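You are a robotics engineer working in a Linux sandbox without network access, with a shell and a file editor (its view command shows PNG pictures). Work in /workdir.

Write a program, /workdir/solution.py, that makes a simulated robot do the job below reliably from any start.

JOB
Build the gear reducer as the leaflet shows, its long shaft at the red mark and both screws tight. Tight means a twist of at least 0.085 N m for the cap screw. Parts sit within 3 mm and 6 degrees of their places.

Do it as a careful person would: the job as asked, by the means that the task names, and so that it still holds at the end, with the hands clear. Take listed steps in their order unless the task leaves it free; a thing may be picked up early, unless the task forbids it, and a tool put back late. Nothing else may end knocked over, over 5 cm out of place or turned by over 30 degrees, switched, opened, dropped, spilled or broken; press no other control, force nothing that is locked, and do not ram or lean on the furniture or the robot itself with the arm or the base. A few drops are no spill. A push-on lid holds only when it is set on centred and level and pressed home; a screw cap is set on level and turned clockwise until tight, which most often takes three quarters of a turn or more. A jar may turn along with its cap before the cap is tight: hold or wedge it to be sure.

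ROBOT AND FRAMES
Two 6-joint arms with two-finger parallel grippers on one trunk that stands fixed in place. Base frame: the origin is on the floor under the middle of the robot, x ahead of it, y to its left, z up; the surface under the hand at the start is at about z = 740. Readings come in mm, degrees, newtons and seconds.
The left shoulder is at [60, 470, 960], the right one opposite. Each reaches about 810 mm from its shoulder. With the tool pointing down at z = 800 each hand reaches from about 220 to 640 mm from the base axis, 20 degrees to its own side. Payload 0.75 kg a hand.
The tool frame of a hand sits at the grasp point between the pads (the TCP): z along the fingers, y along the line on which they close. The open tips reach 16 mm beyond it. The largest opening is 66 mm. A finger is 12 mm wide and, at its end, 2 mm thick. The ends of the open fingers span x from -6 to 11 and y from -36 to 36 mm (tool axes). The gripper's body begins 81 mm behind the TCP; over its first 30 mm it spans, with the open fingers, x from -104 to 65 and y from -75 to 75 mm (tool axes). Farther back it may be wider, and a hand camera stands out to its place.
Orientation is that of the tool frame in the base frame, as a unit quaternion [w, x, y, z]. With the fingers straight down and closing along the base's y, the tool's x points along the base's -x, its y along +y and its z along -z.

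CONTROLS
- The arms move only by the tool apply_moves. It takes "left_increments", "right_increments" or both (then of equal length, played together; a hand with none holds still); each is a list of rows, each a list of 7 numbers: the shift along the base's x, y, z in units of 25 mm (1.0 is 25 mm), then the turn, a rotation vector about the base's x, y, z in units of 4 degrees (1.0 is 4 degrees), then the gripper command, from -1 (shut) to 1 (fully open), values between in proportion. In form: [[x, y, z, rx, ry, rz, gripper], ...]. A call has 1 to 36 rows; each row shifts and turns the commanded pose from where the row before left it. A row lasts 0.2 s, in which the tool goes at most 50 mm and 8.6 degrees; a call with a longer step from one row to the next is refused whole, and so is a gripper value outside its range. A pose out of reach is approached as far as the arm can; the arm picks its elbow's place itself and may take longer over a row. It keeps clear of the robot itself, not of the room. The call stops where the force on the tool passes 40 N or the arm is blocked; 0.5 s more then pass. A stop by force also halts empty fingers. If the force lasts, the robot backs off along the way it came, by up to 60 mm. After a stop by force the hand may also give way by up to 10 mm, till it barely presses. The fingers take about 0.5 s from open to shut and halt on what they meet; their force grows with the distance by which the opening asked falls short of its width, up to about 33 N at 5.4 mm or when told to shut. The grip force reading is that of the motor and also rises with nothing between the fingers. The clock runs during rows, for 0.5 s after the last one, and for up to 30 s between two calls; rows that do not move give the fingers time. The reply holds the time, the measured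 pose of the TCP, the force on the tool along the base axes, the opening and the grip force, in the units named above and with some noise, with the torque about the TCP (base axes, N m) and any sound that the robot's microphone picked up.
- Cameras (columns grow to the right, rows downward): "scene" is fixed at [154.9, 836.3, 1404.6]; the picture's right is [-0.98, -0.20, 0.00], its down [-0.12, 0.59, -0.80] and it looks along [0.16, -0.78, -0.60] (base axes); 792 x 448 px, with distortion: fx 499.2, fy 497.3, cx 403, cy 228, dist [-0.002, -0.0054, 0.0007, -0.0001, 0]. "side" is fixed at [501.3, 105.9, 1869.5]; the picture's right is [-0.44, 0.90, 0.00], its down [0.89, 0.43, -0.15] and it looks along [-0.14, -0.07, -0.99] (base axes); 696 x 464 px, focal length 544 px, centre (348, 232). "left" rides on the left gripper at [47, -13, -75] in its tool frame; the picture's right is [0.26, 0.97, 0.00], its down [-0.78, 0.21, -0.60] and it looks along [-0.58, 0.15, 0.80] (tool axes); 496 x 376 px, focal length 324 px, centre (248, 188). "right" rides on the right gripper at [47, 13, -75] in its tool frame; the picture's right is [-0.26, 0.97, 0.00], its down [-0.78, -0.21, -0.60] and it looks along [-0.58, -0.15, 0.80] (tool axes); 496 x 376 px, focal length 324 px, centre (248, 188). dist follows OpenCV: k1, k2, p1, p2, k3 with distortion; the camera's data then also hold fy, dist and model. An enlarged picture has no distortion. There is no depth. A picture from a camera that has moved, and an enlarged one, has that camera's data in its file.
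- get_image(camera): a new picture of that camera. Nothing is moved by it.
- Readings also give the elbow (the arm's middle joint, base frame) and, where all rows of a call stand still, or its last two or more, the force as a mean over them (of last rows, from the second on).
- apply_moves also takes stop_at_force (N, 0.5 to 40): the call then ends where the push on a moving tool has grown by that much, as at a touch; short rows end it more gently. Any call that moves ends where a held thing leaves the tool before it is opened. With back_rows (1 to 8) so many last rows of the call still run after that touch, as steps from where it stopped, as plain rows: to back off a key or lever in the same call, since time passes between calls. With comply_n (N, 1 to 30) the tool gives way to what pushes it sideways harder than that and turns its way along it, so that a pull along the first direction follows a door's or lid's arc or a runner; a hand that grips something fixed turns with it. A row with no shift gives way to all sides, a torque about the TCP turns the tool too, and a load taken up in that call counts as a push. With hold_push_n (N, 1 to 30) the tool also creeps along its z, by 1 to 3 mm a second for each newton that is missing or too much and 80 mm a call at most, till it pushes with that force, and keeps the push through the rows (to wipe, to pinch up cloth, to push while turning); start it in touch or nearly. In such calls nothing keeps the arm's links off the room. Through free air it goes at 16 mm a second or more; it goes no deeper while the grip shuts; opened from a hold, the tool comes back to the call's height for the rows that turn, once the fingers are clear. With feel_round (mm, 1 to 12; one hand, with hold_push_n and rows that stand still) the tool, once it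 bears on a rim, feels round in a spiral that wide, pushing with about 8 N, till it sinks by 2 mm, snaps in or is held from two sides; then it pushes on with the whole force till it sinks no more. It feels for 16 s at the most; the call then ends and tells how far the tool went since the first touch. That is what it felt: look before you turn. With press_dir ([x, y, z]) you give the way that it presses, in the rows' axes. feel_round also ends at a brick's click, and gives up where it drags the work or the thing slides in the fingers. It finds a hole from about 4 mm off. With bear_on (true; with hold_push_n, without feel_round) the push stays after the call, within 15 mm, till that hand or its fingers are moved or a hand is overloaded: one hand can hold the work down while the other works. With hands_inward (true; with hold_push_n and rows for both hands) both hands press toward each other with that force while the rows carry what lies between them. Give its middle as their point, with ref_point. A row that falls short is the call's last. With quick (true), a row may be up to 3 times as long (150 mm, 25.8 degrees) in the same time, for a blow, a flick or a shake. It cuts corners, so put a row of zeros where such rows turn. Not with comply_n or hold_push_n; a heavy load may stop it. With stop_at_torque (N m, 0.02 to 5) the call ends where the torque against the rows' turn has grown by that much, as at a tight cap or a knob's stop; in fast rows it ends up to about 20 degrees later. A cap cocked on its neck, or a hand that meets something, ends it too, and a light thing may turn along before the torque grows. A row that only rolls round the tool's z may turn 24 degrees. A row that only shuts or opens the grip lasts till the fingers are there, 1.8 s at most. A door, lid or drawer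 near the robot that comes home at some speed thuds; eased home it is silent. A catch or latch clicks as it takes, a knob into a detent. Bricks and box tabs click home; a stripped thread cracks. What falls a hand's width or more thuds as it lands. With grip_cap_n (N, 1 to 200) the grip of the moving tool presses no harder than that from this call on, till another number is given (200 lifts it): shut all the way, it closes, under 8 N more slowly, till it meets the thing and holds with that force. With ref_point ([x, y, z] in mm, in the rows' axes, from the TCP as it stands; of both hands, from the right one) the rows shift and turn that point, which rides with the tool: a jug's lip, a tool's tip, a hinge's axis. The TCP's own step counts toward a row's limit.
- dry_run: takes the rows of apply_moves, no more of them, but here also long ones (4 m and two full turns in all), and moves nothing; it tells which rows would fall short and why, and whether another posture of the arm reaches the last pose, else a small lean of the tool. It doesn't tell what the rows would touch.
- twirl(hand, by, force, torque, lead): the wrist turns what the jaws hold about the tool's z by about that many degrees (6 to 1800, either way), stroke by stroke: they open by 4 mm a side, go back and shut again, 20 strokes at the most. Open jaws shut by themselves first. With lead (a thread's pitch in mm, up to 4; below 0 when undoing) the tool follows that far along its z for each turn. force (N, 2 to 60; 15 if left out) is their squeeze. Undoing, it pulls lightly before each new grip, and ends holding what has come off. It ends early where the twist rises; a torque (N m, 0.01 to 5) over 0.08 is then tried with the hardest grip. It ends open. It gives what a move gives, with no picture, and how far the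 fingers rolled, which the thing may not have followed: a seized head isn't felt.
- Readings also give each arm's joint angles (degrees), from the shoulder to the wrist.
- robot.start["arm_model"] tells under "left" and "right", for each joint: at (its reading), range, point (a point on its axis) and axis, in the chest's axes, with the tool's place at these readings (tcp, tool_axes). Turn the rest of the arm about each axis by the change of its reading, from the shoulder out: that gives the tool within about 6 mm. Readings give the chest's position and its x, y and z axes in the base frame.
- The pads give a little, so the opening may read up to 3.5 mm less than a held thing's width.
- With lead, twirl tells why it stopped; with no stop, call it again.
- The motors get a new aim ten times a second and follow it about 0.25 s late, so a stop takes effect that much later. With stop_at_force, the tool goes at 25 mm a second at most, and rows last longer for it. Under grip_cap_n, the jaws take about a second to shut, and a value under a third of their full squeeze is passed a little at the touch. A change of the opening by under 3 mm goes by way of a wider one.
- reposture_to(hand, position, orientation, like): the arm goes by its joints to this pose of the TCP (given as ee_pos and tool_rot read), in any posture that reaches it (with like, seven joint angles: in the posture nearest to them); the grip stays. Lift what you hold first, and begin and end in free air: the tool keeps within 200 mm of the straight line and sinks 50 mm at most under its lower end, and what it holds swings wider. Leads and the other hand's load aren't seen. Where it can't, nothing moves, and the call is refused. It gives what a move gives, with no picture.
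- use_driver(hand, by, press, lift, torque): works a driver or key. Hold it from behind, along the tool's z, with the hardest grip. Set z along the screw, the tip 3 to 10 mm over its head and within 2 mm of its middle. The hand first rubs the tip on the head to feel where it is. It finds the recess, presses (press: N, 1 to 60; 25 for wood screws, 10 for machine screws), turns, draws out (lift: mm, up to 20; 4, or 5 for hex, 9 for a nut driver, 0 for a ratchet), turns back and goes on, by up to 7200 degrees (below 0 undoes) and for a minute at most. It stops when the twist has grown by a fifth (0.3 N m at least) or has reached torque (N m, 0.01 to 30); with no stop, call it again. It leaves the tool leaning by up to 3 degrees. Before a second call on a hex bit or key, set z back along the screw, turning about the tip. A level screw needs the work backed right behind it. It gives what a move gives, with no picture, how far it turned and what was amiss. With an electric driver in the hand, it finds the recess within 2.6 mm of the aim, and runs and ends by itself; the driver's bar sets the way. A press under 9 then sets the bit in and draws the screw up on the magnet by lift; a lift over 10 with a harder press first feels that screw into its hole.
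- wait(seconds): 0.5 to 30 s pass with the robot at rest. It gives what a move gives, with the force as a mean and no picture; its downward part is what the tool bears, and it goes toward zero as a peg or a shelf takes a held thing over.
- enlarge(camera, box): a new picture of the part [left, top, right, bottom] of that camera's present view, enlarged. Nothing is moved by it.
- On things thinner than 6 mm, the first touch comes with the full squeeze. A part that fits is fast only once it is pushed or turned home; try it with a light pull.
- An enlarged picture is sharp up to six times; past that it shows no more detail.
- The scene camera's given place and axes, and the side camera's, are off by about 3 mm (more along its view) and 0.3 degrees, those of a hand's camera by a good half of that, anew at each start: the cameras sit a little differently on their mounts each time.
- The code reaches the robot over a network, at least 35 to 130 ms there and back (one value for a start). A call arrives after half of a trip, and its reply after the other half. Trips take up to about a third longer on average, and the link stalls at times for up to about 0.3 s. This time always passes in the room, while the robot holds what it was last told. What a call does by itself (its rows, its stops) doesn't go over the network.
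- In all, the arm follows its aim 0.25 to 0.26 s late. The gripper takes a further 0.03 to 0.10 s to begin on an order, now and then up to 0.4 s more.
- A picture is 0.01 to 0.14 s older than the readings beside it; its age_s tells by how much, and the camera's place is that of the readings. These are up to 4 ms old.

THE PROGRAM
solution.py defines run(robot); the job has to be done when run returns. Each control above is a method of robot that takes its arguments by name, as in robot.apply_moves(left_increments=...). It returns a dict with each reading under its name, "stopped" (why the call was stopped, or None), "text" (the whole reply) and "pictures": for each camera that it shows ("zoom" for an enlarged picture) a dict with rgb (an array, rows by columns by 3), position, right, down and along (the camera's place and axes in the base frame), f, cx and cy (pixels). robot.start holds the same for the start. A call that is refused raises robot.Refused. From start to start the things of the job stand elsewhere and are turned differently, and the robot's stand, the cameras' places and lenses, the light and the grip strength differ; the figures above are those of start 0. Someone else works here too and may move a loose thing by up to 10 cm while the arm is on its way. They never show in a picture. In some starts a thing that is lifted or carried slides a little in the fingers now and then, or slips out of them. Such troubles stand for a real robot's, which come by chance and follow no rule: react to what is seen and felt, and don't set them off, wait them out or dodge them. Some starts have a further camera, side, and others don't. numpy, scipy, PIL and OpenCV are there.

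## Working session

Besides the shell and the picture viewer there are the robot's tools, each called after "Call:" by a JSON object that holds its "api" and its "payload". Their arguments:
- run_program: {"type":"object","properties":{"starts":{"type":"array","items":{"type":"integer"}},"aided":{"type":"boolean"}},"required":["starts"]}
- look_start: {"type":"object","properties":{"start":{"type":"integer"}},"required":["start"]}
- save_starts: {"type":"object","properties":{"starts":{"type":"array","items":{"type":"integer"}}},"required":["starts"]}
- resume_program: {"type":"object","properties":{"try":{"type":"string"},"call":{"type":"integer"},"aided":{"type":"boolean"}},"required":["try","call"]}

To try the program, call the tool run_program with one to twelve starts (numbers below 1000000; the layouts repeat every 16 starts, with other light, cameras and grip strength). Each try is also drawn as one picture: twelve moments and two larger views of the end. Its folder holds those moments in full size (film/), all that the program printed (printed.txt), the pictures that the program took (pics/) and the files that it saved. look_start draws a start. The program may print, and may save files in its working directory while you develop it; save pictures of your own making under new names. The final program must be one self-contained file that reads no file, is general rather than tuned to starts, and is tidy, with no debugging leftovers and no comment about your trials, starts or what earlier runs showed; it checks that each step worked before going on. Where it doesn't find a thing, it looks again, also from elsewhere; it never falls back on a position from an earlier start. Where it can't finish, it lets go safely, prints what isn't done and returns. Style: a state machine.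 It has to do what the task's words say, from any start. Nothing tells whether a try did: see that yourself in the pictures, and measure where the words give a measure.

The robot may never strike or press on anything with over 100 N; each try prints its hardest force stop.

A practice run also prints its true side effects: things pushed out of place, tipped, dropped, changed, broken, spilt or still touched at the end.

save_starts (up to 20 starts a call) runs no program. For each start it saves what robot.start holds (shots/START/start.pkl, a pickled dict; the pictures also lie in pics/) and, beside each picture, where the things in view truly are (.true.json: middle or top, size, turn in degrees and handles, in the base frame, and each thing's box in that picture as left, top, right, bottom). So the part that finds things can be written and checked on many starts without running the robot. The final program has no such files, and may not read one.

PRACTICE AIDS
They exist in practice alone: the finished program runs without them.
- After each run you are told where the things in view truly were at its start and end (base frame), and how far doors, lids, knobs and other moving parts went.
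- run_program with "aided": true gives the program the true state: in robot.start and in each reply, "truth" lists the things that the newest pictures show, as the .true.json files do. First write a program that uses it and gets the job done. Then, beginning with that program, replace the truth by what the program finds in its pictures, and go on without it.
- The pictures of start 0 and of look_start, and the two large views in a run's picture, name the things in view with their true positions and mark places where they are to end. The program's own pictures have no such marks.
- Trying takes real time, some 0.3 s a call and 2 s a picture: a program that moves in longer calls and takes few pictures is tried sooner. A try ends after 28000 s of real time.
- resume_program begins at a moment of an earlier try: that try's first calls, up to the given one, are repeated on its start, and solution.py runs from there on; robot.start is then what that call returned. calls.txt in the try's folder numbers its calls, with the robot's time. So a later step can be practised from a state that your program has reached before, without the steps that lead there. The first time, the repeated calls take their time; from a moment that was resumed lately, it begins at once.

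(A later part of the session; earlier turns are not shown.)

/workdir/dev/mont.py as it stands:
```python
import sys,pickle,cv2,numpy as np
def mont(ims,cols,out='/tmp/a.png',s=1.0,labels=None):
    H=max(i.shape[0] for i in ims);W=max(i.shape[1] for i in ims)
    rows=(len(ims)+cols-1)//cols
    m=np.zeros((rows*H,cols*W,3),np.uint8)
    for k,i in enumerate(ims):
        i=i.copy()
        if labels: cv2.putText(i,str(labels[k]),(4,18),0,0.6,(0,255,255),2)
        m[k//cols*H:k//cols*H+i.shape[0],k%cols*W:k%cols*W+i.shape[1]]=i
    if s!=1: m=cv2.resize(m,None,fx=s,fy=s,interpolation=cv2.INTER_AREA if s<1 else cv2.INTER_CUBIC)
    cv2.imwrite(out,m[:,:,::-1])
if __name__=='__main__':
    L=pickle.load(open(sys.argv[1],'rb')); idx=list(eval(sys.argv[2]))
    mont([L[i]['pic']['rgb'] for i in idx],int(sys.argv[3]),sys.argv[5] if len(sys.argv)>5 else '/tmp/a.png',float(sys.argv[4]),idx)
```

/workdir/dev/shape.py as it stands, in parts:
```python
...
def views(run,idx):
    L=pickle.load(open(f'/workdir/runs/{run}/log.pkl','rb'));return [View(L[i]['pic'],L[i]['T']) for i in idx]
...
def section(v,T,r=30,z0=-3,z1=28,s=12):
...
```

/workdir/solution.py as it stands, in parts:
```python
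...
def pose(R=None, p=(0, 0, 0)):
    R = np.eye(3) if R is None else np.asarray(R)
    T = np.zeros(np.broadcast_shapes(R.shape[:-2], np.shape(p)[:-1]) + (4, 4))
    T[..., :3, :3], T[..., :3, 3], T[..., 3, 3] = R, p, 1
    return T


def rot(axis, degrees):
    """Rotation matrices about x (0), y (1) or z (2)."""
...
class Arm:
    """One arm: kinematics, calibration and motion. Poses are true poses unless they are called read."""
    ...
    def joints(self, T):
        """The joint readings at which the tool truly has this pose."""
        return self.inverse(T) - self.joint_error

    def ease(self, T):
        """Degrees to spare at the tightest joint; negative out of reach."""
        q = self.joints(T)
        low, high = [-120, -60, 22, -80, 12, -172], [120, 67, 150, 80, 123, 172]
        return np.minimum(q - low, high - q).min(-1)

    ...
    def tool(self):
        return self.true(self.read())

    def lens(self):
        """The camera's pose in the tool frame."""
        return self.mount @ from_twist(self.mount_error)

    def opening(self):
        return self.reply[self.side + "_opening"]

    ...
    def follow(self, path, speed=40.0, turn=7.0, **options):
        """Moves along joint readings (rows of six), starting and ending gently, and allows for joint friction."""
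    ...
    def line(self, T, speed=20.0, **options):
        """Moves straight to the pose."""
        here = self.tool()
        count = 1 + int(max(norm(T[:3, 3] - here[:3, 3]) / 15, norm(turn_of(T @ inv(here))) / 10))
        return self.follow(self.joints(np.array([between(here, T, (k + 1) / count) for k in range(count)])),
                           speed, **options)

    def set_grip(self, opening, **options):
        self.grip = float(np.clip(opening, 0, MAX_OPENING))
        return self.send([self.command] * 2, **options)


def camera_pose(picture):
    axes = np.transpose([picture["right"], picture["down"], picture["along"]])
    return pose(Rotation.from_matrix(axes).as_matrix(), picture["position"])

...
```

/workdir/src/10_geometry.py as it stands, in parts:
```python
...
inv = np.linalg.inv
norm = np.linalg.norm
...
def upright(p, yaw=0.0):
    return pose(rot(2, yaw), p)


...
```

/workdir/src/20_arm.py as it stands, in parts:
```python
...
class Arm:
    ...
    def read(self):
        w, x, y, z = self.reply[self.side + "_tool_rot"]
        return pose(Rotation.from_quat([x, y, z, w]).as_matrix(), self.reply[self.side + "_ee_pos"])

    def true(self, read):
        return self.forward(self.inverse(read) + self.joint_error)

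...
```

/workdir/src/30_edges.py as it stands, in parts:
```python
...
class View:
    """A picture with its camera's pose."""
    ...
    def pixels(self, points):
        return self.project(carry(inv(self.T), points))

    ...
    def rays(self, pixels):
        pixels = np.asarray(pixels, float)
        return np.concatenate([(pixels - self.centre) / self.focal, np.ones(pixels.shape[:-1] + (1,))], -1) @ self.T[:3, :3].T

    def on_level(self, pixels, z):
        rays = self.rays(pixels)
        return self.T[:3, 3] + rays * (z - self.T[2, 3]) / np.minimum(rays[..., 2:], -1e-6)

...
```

View /tmp/a.png

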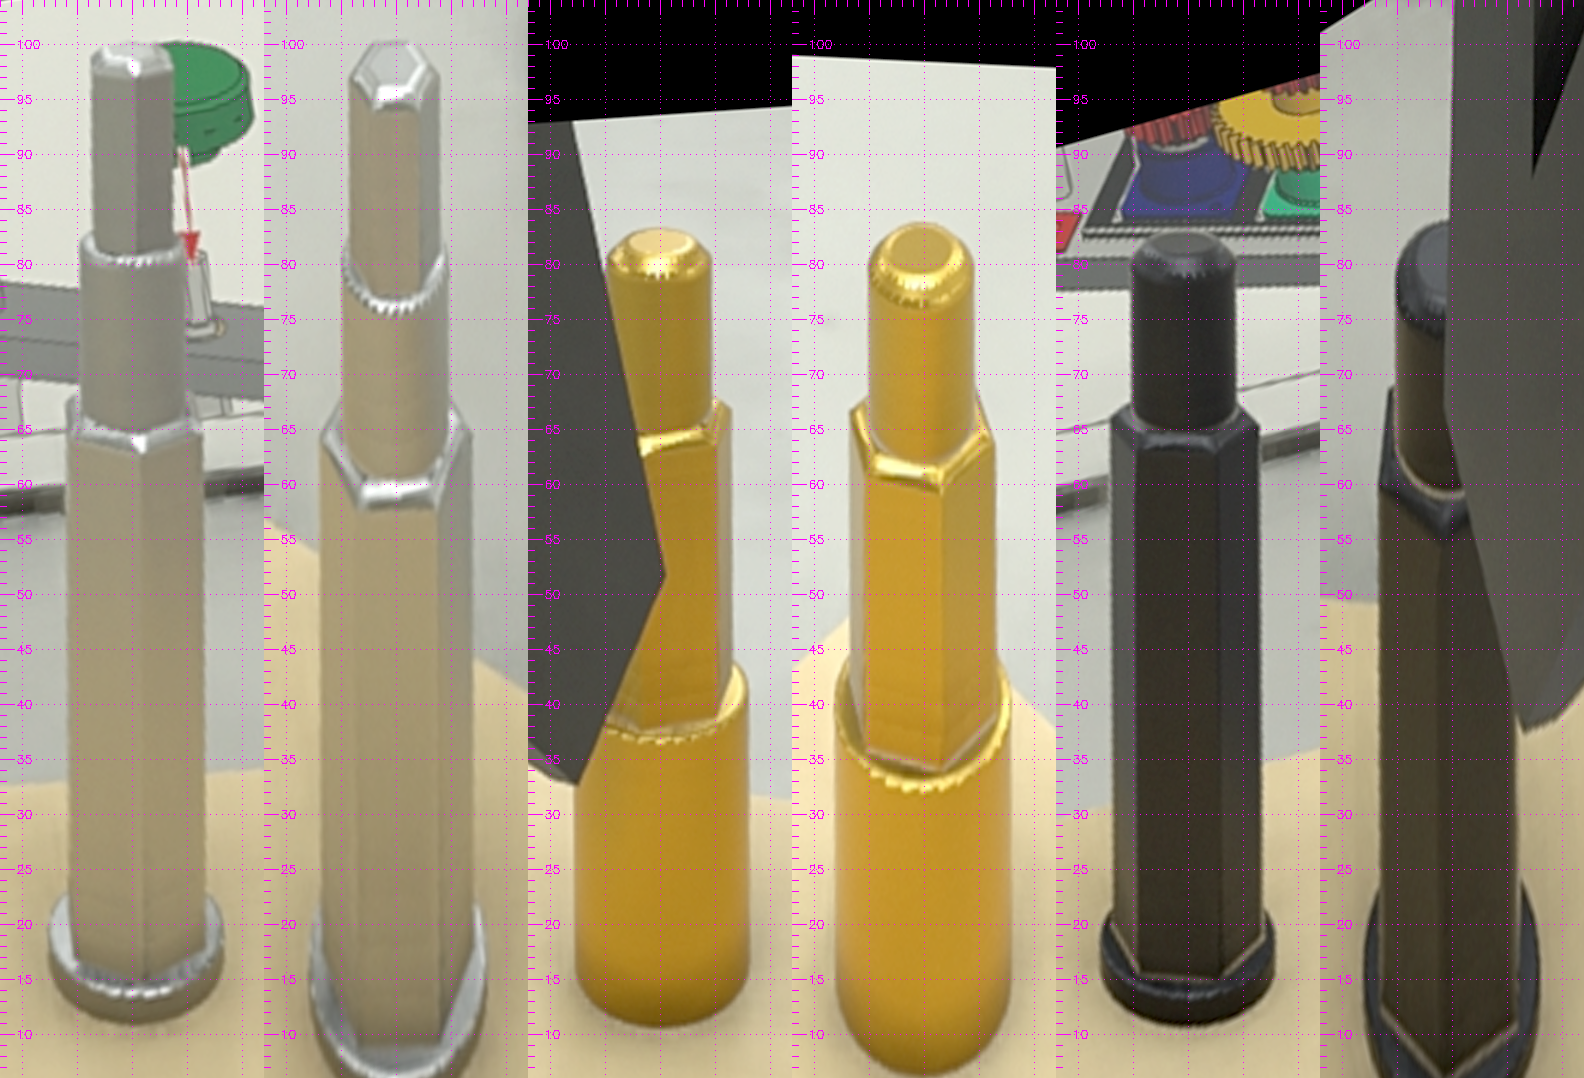

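```bash
cd /workdir
cat > /tmp/s3.py <<'E'
exec(open('/workdir/dev/shape.py').read())
V=dict(zip(range(51),views('009_start0',range(51))))
def tri(obs):
    A=np.zeros((3,3));b=np.zeros(3)
    for v,u in obs:
        d=v.rays(u);d/=norm(d);P=np.eye(3)-np.outer(d,d);A+=P;b+=P@v.T[:3,3]
    X=np.linalg.solve(A,b);return X,[np.round(v.pixels([X])[0]-u,1) for v,u in obs]
P=lambda x,y,c,r:np.array([x/.9-496*c,y/.9-376*r])
s1=tri([(V[42],P(619,916,1,2)),(V[44],P(1487,879,3,2))]);print(s1)
s2=tri([(V[42],P(795,820,1,2)),(V[44],P(1685,864,3,2))]);print(s2)
d=tri([(V[41],P(213,960,0,2)),(V[43],P(1068,922,2,2))]);print('driver top',d)
print('driver hole',tri([(V[41],P(202,823,0,2)),(V[43],P(1087,846,2,2))]))
c=tri([(V[41],P(143,817,0,2)),(V[43],P(1043,805,2,2))]);print('corner',c)
for p in ((1043,805),(1250,790),(1248,877),(1060,886)): print(V[43].on_level(P(*p,2,2),c[0][2]))
ims=[]
for X in (s1[0],s2[0]):
    v=V[42];ims.append(section(v,inv(v.T)@upright([X[0],X[1],X[2]-30]),10,1,38,20))
v=V[41];ims.append(section(v,inv(v.T)@upright([d[0][0],d[0][1],740]),25,1,160,5))
mont(ims,3)
# fingers
L=pickle.load(open('/workdir/runs/009_start0/log.pkl','rb'))
F={i:View(L[i]['pic'],L[i]['lens']) for i in list(range(29,35))+list(range(45,51))}
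ims=[]
for i in (29,30,31,32,33,34):
    v=F[i];g=L[i]['opening'];print(g)
    if i not in (29,31,32):continue
    for sg in(-1,1):
        X,Z=np.meshgrid(np.arange(-30,40,1/6),np.arange(-70,25,1/6))
        u=v.pixels(np.c_[X.ravel(),np.full(X.size,sg*g/2),Z.ravel()]).reshape(X.shape+(2,)).astype(np.float32)
        im=cv2.remap(v.rgb,u[...,0],u[...,1],cv2.INTER_CUBIC);im=(255*(im/255)**.55).astype(np.uint8)
        im[::60,::4]=(255,0,255);im[::4,::60]=(255,0,255);im[420,:]=(255,0,0);im[:,180]=(255,0,0);ims.append(im)
mont(ims,4,'/tmp/b.png')
E
python3 /tmp/s3.py
```

```text
(array([ 517.02, -181.23,  785.59]), [array([-2.8, -0.3]), array([2.4, 1.5])])
(array([ 504.95, -149.53,  785.48]), [array([-2.3, -0.2]), array([1.9, 1. ])])
driver top (array([ 535.09, -230.78,  869.01]), [array([0.5, 0.1]), array([-0.4, -0.3])])
driver hole (array([ 534.13, -228.97,  772.41]), [array([-0.2, -0. ]), array([0.1, 0.1])])
corner (array([ 514.86, -262.25,  773.52]), [array([-0.1, -0. ]), array([0.1, 0.1])])
[ 514.83 -262.29  773.52]
[ 471.67 -143.36  773.52]
[ 525.37 -121.59  773.52]
[ 566.81 -239.66  773.52]
66.1
50.0
35.2
20.0
8.1
0.0
```

View /tmp/a.png

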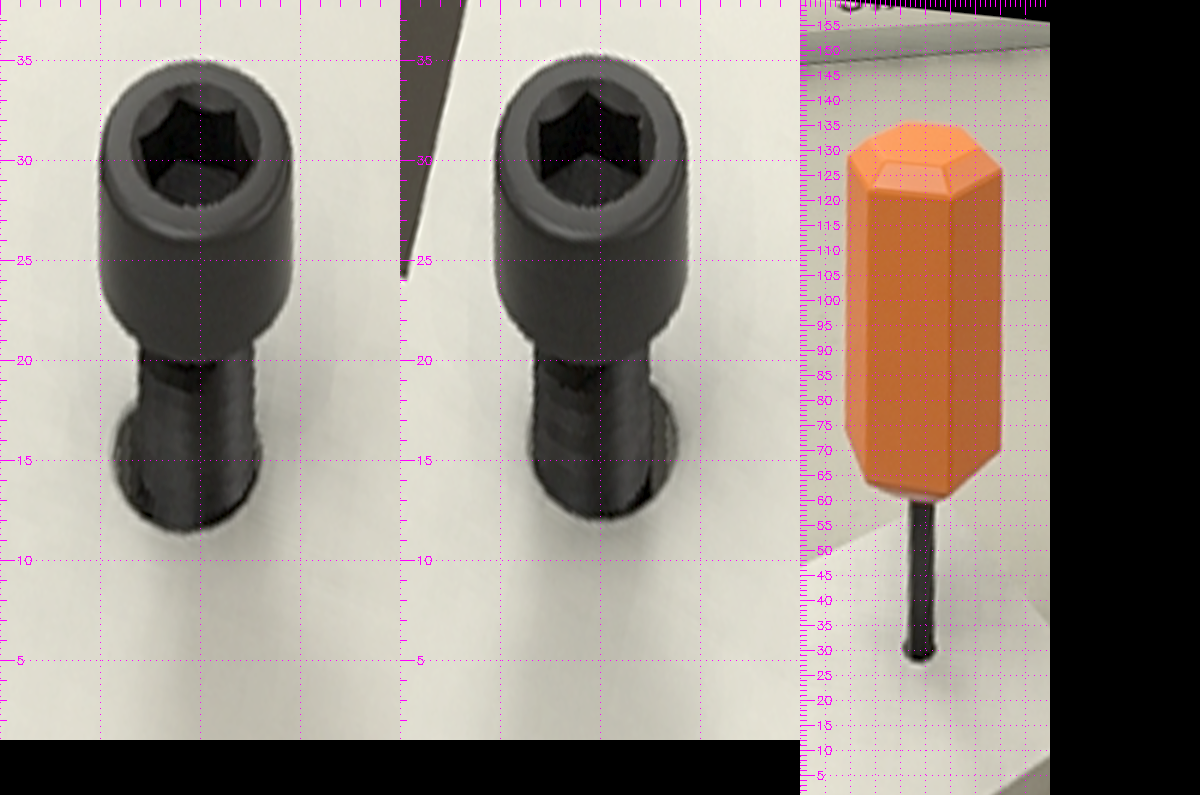

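View /tmp/b.png

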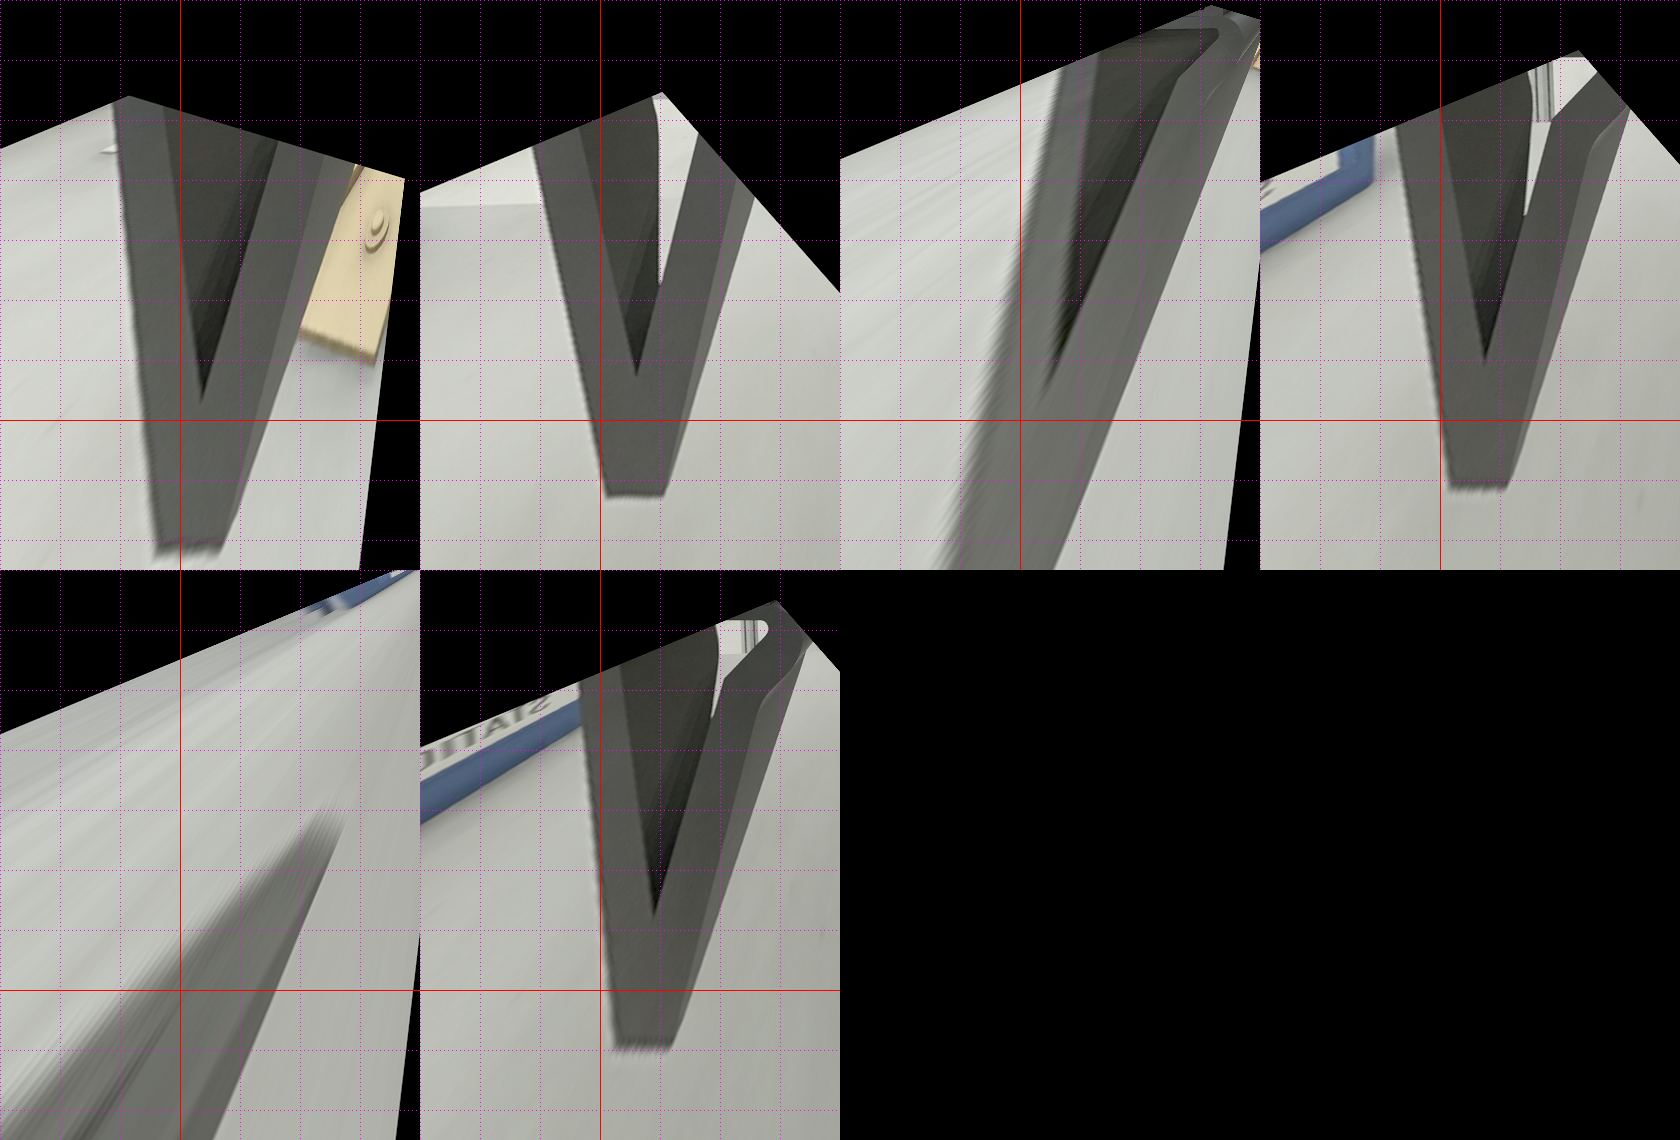

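```bash
cd /workdir
cat dev/basefit.py; python3 - <<'E'
import json,pickle
print(open('/workdir/shots/0/pics/000_side.true.json').read()[:1500])
s=pickle.load(open('/workdir/shots/0/start.pkl','rb'));print(s.keys());print(s['arm_model']['left'])
E
```

```text
import sys; sys.path.insert(0,'/workdir/dev')
from fit import *
from mont import mont
P0=dict(hp=12.,hf=3.,a=25.5,b=30.5,A=95.,B=36.5,px=118.,pr=8.,ph=3.3,l0=-130.,l1=-102.,m0=-47.,m1=-19.,W=50.,bias=0.)
def rect(x0,x1,y0,y1,sg,eye,zlo,zhi,n=8):
    o=[]
    for a,b,out in(((x0,y0),(x1,y0),(0,-1)),((x0,y1),(x1,y1),(0,1)),((x0,y0),(x0,y1),(-1,0)),((x1,y0),(x1,y1),(1,0))):
        out=np.array(out)*sg; z=zlo if (eye[:2]-a)@out>0 else zhi
        o.append(seg([*a,z],[*b,z],[*out,0],n*(3 if abs(b[0]-a[0])>100 else 1)))
    return np.vstack(o)
def model(p,eye):
    z0=p['hp'];z1=z0+p['hf'];E=[];pol=[]
    def add(e,s): E.append(e);pol.append(np.full(len(e),s))
    for c in(-60,0,60): add(rect(c-p['a'],c+p['a'],-p['b'],p['b'],-1,eye,z0,z1),1)
    add(rect(-p['A'],p['A'],-p['B'],p['B'],1,eye,z0,z1),1)
    add(rect(p['l0'],p['l1'],p['m0'],p['m1'],1,eye,z0,z0,5),1)
    for s in(-1,1):
        add(circ([s*p['px'],0,92],p['ph'],12),1)
        add(circ([s*p['px'],0,92],p['pr'],16),0)
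    add(rect(-135,135,-p['W'],p['W'],1,eye,z0,z0),0)
    return np.vstack(E),np.concatenate(pol)
def fitpose(v,T,p,rngs=(12,8,5,3,2,2)):
    for rng in rngs:
        E,pol=model(p,inv(T)[:3,3]);n,m,ok=search(v,T,E,rng,pol)
        f=lambda x:((v.pr(ap(T@ex(x),E[ok,:3]))-m[ok])*n[ok]).sum(1)
        r=least_squares(f,np.zeros(6),loss='cauchy',f_scale=rng/6);T=T@ex(r.x)
    return T,(abs(r.fun)<.5).sum()
def coarse(v,T,p):
    g=v.im.mean(2);best=[]
    E,pol=model(p,inv(T)[:3,3]);E=E[:160]
    g=np.log(cv2.GaussianBlur(g,(0,0),1.5)+20)
    for yaw in(-6,-3,0,3,6):
      for sc in(.94,1,1.06):
        T1=T@T_(Rz(yaw));T1[:3,3]*=sc
        a=v.pr(ap(T1,E[:,:3]+E[:,6:9]*3));b=v.pr(ap(T1,E[:,:3]-E[:,6:9]*3))
        D=np.stack(np.meshgrid(np.arange(-50,51,2),np.arange(-50,51,2)),-1).reshape(-1,1,2)
        S=lambda X:cv2.remap(g,X[...,0].astype(np.float32),X[...,1].astype(np.float32),1,borderMode=cv2.BORDER_REPLICATE)
        s=np.clip(S(a+D)-S(b+D),-.6,.6).sum(1);j=s.argmax()
        c=T1[:3,3]/T1[2,3];c2=c+[*(D[j,0]/v.f),0]
        best.append((s[j],T_(Rot.align_vectors([c2],[c])[0].as_matrix())@T1))
    return [b[1] for b in sorted(best,key=lambda b:-b[0])[:3]]
if __name__=='__main__':
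    L=pickle.load(open('runs/004_start0/log.pkl','rb'))[:26];B=T_(Rz(-92),[397,48,740])
    V=[View(l['pic']) for l in L];Ts=[];p=dict(P0)
    for v in V:
        Ts.append(max((fitpose(v,T,p) for T in coarse(v,inv(v.T)@B,p)),key=lambda r:r[1])[0])
    keys=list(p)
    for it in range(3):
        M=[]
        for v,T in zip(V,Ts):
            E,pol=model(p,inv(T)[:3,3]);M.append(search(v,T,E,2,pol)+(pol,))
        def f(x):
            q=dict(zip(keys,x));o=[[(q['hp']-12)*0.01]]
            for i,(v,T,(n,m,ok,pol)) in enumerate(zip(V,Ts,M)):
                E,_=model(q,inv(T)[:3,3])
                o.append(((v.pr(ap(T@ex(x[len(keys)+6*i:]),E[ok,:3]))-m[ok])*n[ok]).sum(1)+q['bias']*pol[ok])
            return np.concatenate(o)
        r=least_squares(f,np.r_[list(p.values()),np.zeros(6*len(V))],loss='cauchy',f_scale=.3,max_nfev=6)
        p=dict(zip(keys,r.x));Ts=[T@ex(r.x[len(keys)+6*i:]) for i,T in enumerate(Ts)]
        print({k:round(float(x),2) for k,x in p.items()},np.median(abs(r.fun)))
    out=[]
    for l,v,T in zip(L,V,Ts):
        h=l['cam'];tool=T_(quat(l['read'][h+'_tool_rot']),l['read'][h+'_ee_pos'])
        C=inv(tool)@v.T;true=B@inv(T)@inv(C)
        print(h,fitpose(v,T,p,(2,))[1],np.array(l['read'][h+'_joint angles']),'dp',true[:3,3]-tool[:3,3],'dr',lg(true@inv(tool))[:3],'tool',lg(inv(tool)@true)[:3])
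        out.append((h,l['read'][h+'_joint angles'],tool,C,inv(T)))
    print(C)
    pickle.dump(out,open('/tmp/poses.pkl','wb'))
    mont([draw(V[i],Ts[i],model(p,inv(Ts[i])[:3,3])[0],1.5) for i in(3,5,18,19)],2)
{"time_s": 0.0, "things": [{"name": "reducer base", "centre": [397.0, 48.0, 786.0], "size": [270.0, 100.0, 92.0], "yaw": -92.0, "tilt": 0, "foot_top_z": [740.0, 832.0], "box": [277, 204, 415, 308]}, {"name": "flanged housing", "centre": [269.0, 377.0, 751.0], "size": [58.0, 48.0, 23.0], "yaw": 168.0, "tilt": 0, "foot_top_z": [740.0, 763.0], "box": [499, 254, 532, 287]}, {"name": "ball bearing", "centre": [337.0, 408.0, 746.0], "size": [26.0, 26.0, 12.0], "yaw": -133.0, "tilt": 0, "foot_top_z": [740.0, 752.0], "box": [509, 300, 524, 313]}, {"name": "long shaft", "centre": [476.0, 334.0, 795.0], "size": [16.0, 16.0, 98.0], "yaw": -95.0, "tilt": 0, "foot_top_z": [746.0, 844.0], "box": [453, 349, 468, 358]}, {"name": "flanged housing", "centre": [241.0, 300.0, 750.0], "size": [58.0, 48.0, 20.0], "yaw": 171.0, "tilt": 0, "foot_top_z": [740.0, 760.0], "box": [471, 226, 503, 259]}, {"name": "ball bearing", "centre": [492.0, 135.0, 746.0], "size": [26.0, 26.0, 12.0], "yaw": -131.0, "tilt": 0, "foot_top_z": [740.0, 752.0], "box": [357, 309, 370, 323]}, {"name": "short shaft", "centre": [470.0, 275.0, 786.0], "size": [16.0, 16.0, 81.0], "yaw": -95.0, "tilt": 0, "foot_top_z": [746.0, 827.0], "box": [427, 333, 439, 342]}, {"name": "flanged housing", "centre": [331.0, 263.0, 751.0], "size": [58.0, 48.0, 23.0], "yaw": 75.0, "tilt": 0, "foot_top_z": [740.0, 763.0], "box": [436, 257, 470, 289]}, {"name": "ball bearing", "centre": [486.0, 191.0, 746.0], "size": [26.0, 26.0, 12.0], "yaw": 55.0
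dict_keys(['stopped', 'text', 't', 'left_ee_pos', 'left_tool_rot', 'left_wrist_force', 'left_moment', 'left_opening', 'left_gripper_force', 'left_joint angles', 'left_elbow', 'right_ee_pos', 'right_tool_rot', 'right_wrist_force', 'right_moment', 'right_opening', 'right_gripper_force', 'right_joint angles', 'right_elbow', 'chest position', 'chest axes', 'pictures', 'arm_model'])
{'at': [59.88, 9.76, 0.0, 75.65, -0.02, 95.54, 59.67], 'range': [[-175.0, 175.0], [-104.0, 70.0], [0.0, 0.0], [2.0, 178.0], [-175.0, 175.0], [-105.0, 126.0], [-175.0, 175.0]], 'point': [[60.0, 470.0, -48.0], [60.0, 470.0, 0.0], [60.0, 470.0, 0.0], [115.0, 375.2, 285.6], [215.0, 202.8, 301.5], [265.0, 116.6, 309.5], [264.2, 118.1, 204.8]], 'axis': [[0.0, 0.0, -1.0], [0.865, 0.5017, 0.0], [0.0, 0.0, 0.0], [0.865, 0.5017, 0.0], [-0.5001, 0.8623, -0.0799], [0.865, 0.5018, 0.0003], [0.0081, -0.0145, 0.9999]], 'slides': [False, False, False, False, False, False, False], 'tcp': [263.5, 119.5, 109.8], 'tool_axes': [[-1.0, 0.0029, 0.0073], [0.0031, 0.9999, 0.0145], [-0.0073, 0.0145, -0.9999]]}
```

```bash
cd /workdir; cat > dev/mk.sh <<'E'
#!/bin/bash
# usage: dev/mk.sh test_file [max src number]   -> solution.py = src + test
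cd /workdir; python3 - "$@" <<'P'
import sys,glob
parts=[open(f).read() for f in sorted(glob.glob('src/*.py'))]
if len(sys.argv)>1: parts+=[open(f).read() for f in sys.argv[1:]]
open('solution.py','w').write(''.join(parts))
P
python3 -m py_compile solution.py
E
chmod +x dev/mk.sh
cat > dev/test_hand.py <<'E'

import pickle
np.set_printoptions(suppress=True,precision=2,linewidth=170)
LOG=[]
DOWN=np.diag([-1.,1,-1])
def run(robot):
    A={h:Arm(robot,h) for h in('left','right')}
    A['left'].joint_error=np.array([-1.57,-.06,-.1,1.75,-2.89,2.34]);A['right'].joint_error=np.array([-.3,.55,-.91,-.7,1.8,-.18])
    L,R=A['left'],A['right']
    def go(a,T):
        r=a.follow([a.joints(T)]);r=a.line(T);print(a.side,T[:3,3],a.ease(T).round(),r or '')
    go(R,pose(DOWN,[300,-330,1000]))
    go(R,pose(rot(2,70)@rot(1,-50)@DOWN,[280,-170,990]))
    for yaw in(70,-20,-110):
        go(L,pose(rot(2,yaw)@DOWN,[380,170,950]))
        for g in(66,20):
            L.set_grip(g)
            p=robot.enlarge(camera='right',box=[100,20,400,250])['pictures']['zoom']
            LOG.append(dict(pic=p,opening=L.opening(),T=R.true(camera_pose(p)@inv(R.mount))@R.lens(),tool=L.tool()))
    pickle.dump(LOG,open('log.pkl','wb'))
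E
dev/mk.sh dev/test_hand.py
```

```text
(no output)
```

Call:
{"api": "run_program", "payload": {"starts": [0]}}

```text
start 0: the program ran to its end; ended at 30 s after 22 calls; force stops 0; side effects: none; picture: runs/010_start0/film.png
truly, at the start (base frame, mm): reducer base middle [397.0, 48.0, 786.0], turned -92.0 degrees; flanged housing middle [269.0, 377.0, 751.0], turned 168.0 degrees; ball bearing middle [337.0, 408.0, 746.0], turned -133.0 degrees; long shaft middle [476.0, 334.0, 795.0], turned -95.0 degrees; flanged housing middle [241.0, 300.0, 750.0], turned 171.0 degrees; ball bearing middle [492.0, 135.0, 746.0], turned -131.0 degrees; short shaft middle [470.0, 275.0, 786.0], turned -95.0 degrees; flanged housing middle [331.0, 263.0, 751.0], turned 75.0 degrees; ball bearing middle [486.0, 191.0, 746.0], turned 55.0 degrees; stepped shaft middle [481.0, 394.0, 786.0], turned -95.0 degrees; small gear middle [280.0, -126.0, 751.0], turned -110.0 degrees; large gear middle [266.0, -237.0, 751.0], turned 5.0 degrees; small gear middle [424.0, -252.0, 751.0], turned -36.0 degrees; large gear middle [327.0, -361.0, 751.0], turned 73.0 degrees; bridge bar middle [280.0, 49.0, 757.0], turned -97.0 degrees; hand wheel middle [535.0, -365.0, 751.0], turned 106.0 degrees
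truly, at the end (base frame, mm): reducer base middle [397.0, 48.0, 786.0], turned -92.0 degrees; flanged housing middle [269.0, 377.0, 751.0], turned 168.0 degrees; ball bearing middle [337.0, 408.0, 746.0], turned -133.0 degrees; long shaft middle [476.0, 334.0, 795.0], turned -95.0 degrees; flanged housing middle [241.0, 300.0, 750.0], turned 171.0 degrees; ball bearing middle [492.0, 135.0, 746.0], turned -131.0 degrees; short shaft middle [470.0, 275.0, 786.0], turned -95.0 degrees; flanged housing middle [331.0, 263.0, 751.0], turned 75.0 degrees; ball bearing middle [486.0, 191.0, 746.0], turned 55.0 degrees; stepped shaft middle [481.0, 394.0, 786.0], turned -95.0 degrees; small gear middle [280.0, -126.0, 751.0], turned -110.0 degrees; large gear middle [266.0, -237.0, 751.0], turned 5.0 degrees; small gear middle [424.0, -252.0, 751.0], turned -36.0 degrees; large gear middle [327.0, -361.0, 751.0], turned 73.0 degrees; bridge bar middle [280.0, 49.0, 757.0], turned -97.0 degrees; hand wheel middle [535.0, -365.0, 751.0], turned 106.0 degrees
right [ 300. -330. 1000.] 32.0 
right [ 280. -170.  990.] 11.0 
left [380. 170. 950.] 45.0 
left [380. 170. 950.] 45.0 
left [380. 170. 950.] 45.0
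```

```bash
cd /workdir; cat > /tmp/s4.py <<'E'
exec(open('/workdir/dev/shape.py').read())
L=pickle.load(open('/workdir/runs/010_start0/log.pkl','rb'))
ims=[]
for i,ax,off in ((0,1,15),(1,1,15),(3,0,0),(5,1,-10)):
    v=View(L[i]['pic'],inv(L[i]['tool'])@L[i]['T']);print(v.T[:3,3])
    s=3.5;X,Z=np.meshgrid(np.arange(-120,120,1/s),np.arange(-140,30,1/s))
    P=np.zeros((X.size,3));P[:,ax]=X.ravel();P[:,1-ax]=off;P[:,2]=Z.ravel()
    u=v.pixels(P).reshape(X.shape+(2,)).astype(np.float32)
    im=cv2.remap(v.rgb,u[...,0],u[...,1],cv2.INTER_CUBIC);im=(255*(im/255)**.5).astype(np.uint8)
    im[::70,::4]=(255,0,255);im[::4,::70]=(255,0,255);im[490,:]=(255,0,0);im[:,420]=(255,0,0);ims.append(im)
mont(ims,2)
E
python3 /tmp/s4.py
```

```text
[442.12  -9.75 -48.67]
[442.1   -8.44 -46.19]
[ -14.1  -441.42  -48.76]
[-443.24   19.32  -51.46]
```

View /tmp/a.png

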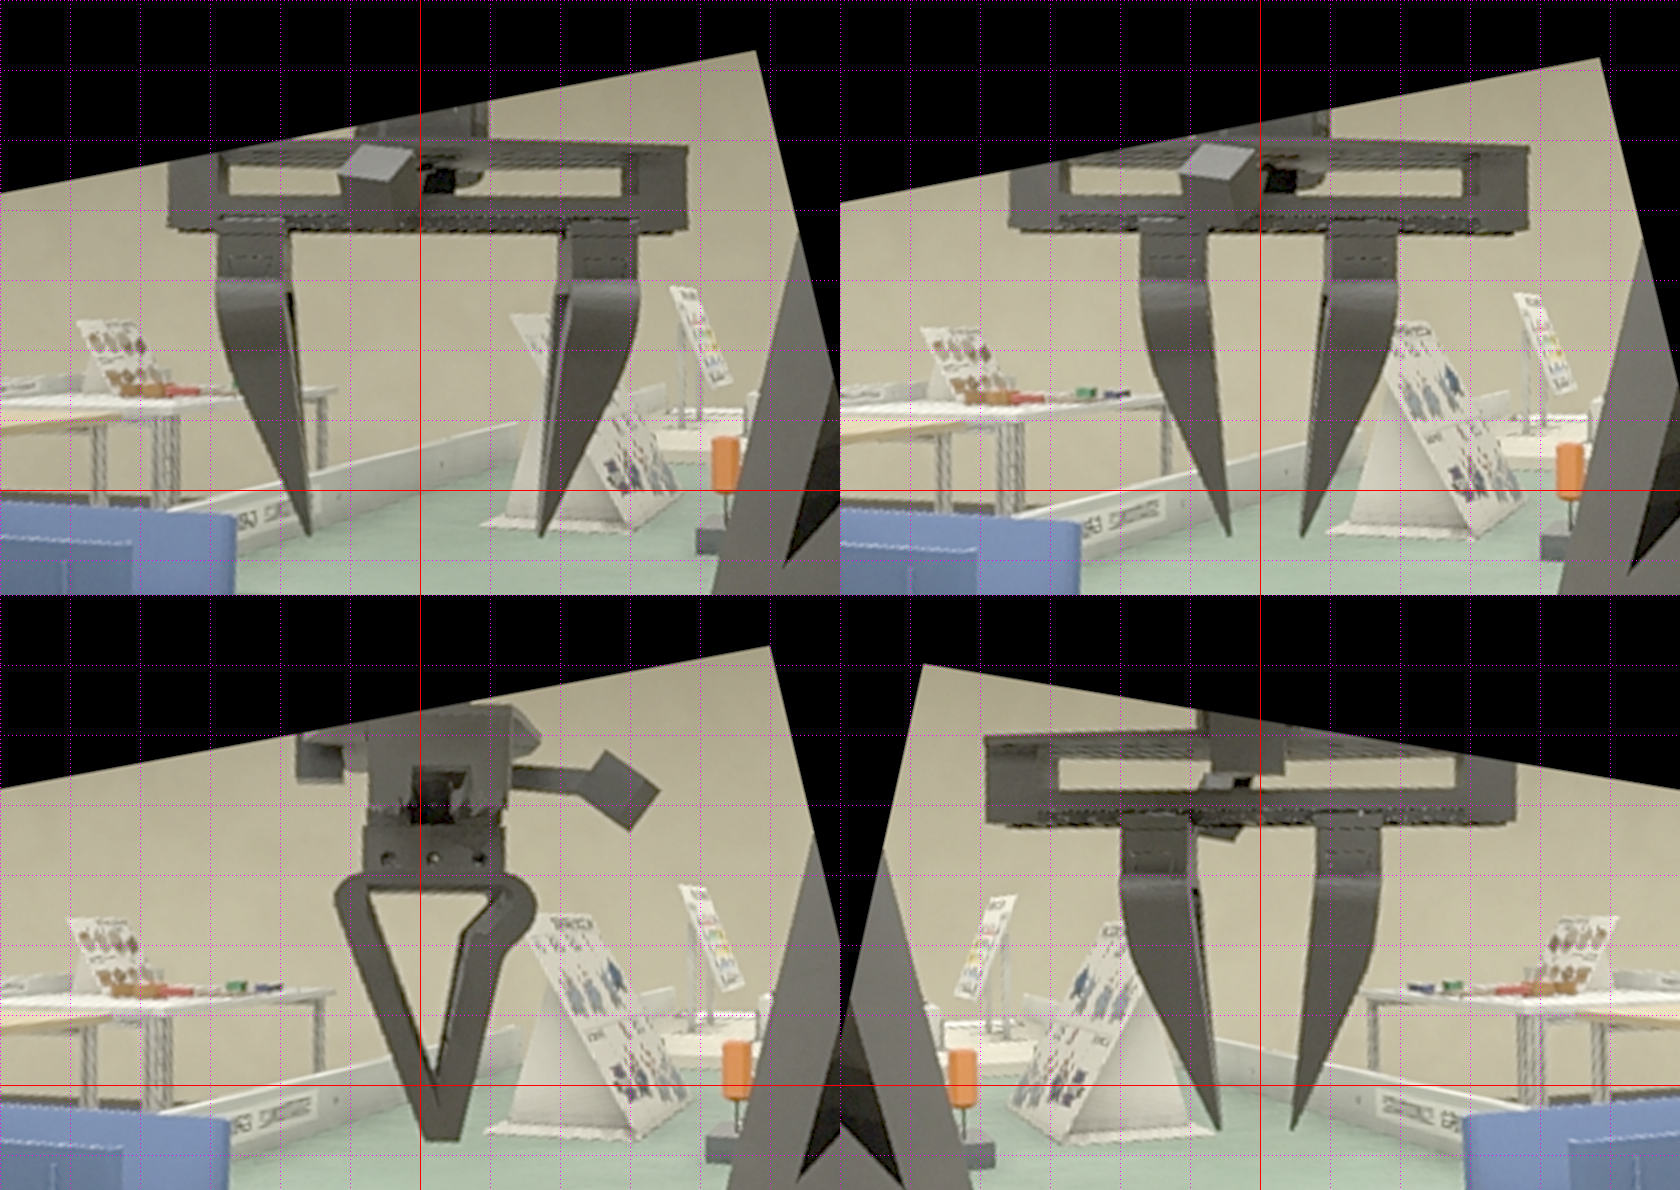

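```bash
cd /workdir
cat > /tmp/s5.py <<'E'
exec(open('/workdir/dev/shape.py').read())
ims=[]
for k in range(16):
    s=pickle.load(open(f'/workdir/shots/{k}/start.pkl','rb'));p=s['pictures']['side'];v=View(p,camera_pose(p))
    Y,X=np.meshgrid(np.arange(650,-650,-2.8),np.arange(1000,100,-2.8))
    u=v.pixels(np.c_[X.ravel(),Y.ravel(),np.full(X.size,742)]).reshape(X.shape+(2,)).astype(np.float32)
    im=cv2.remap(v.rgb,u[...,0],u[...,1],cv2.INTER_CUBIC)
    for x in range(200,1000,200): im[int((1000-x)/2.8),::5]=(255,0,255)
    for y in range(-600,601,200): im[::5,int((650-y)/2.8)]=(255,0,255)
    ims.append(im)
mont(ims,4,labels=list(range(16)))
E
python3 /tmp/s5.py
```

```text
(no output)
```

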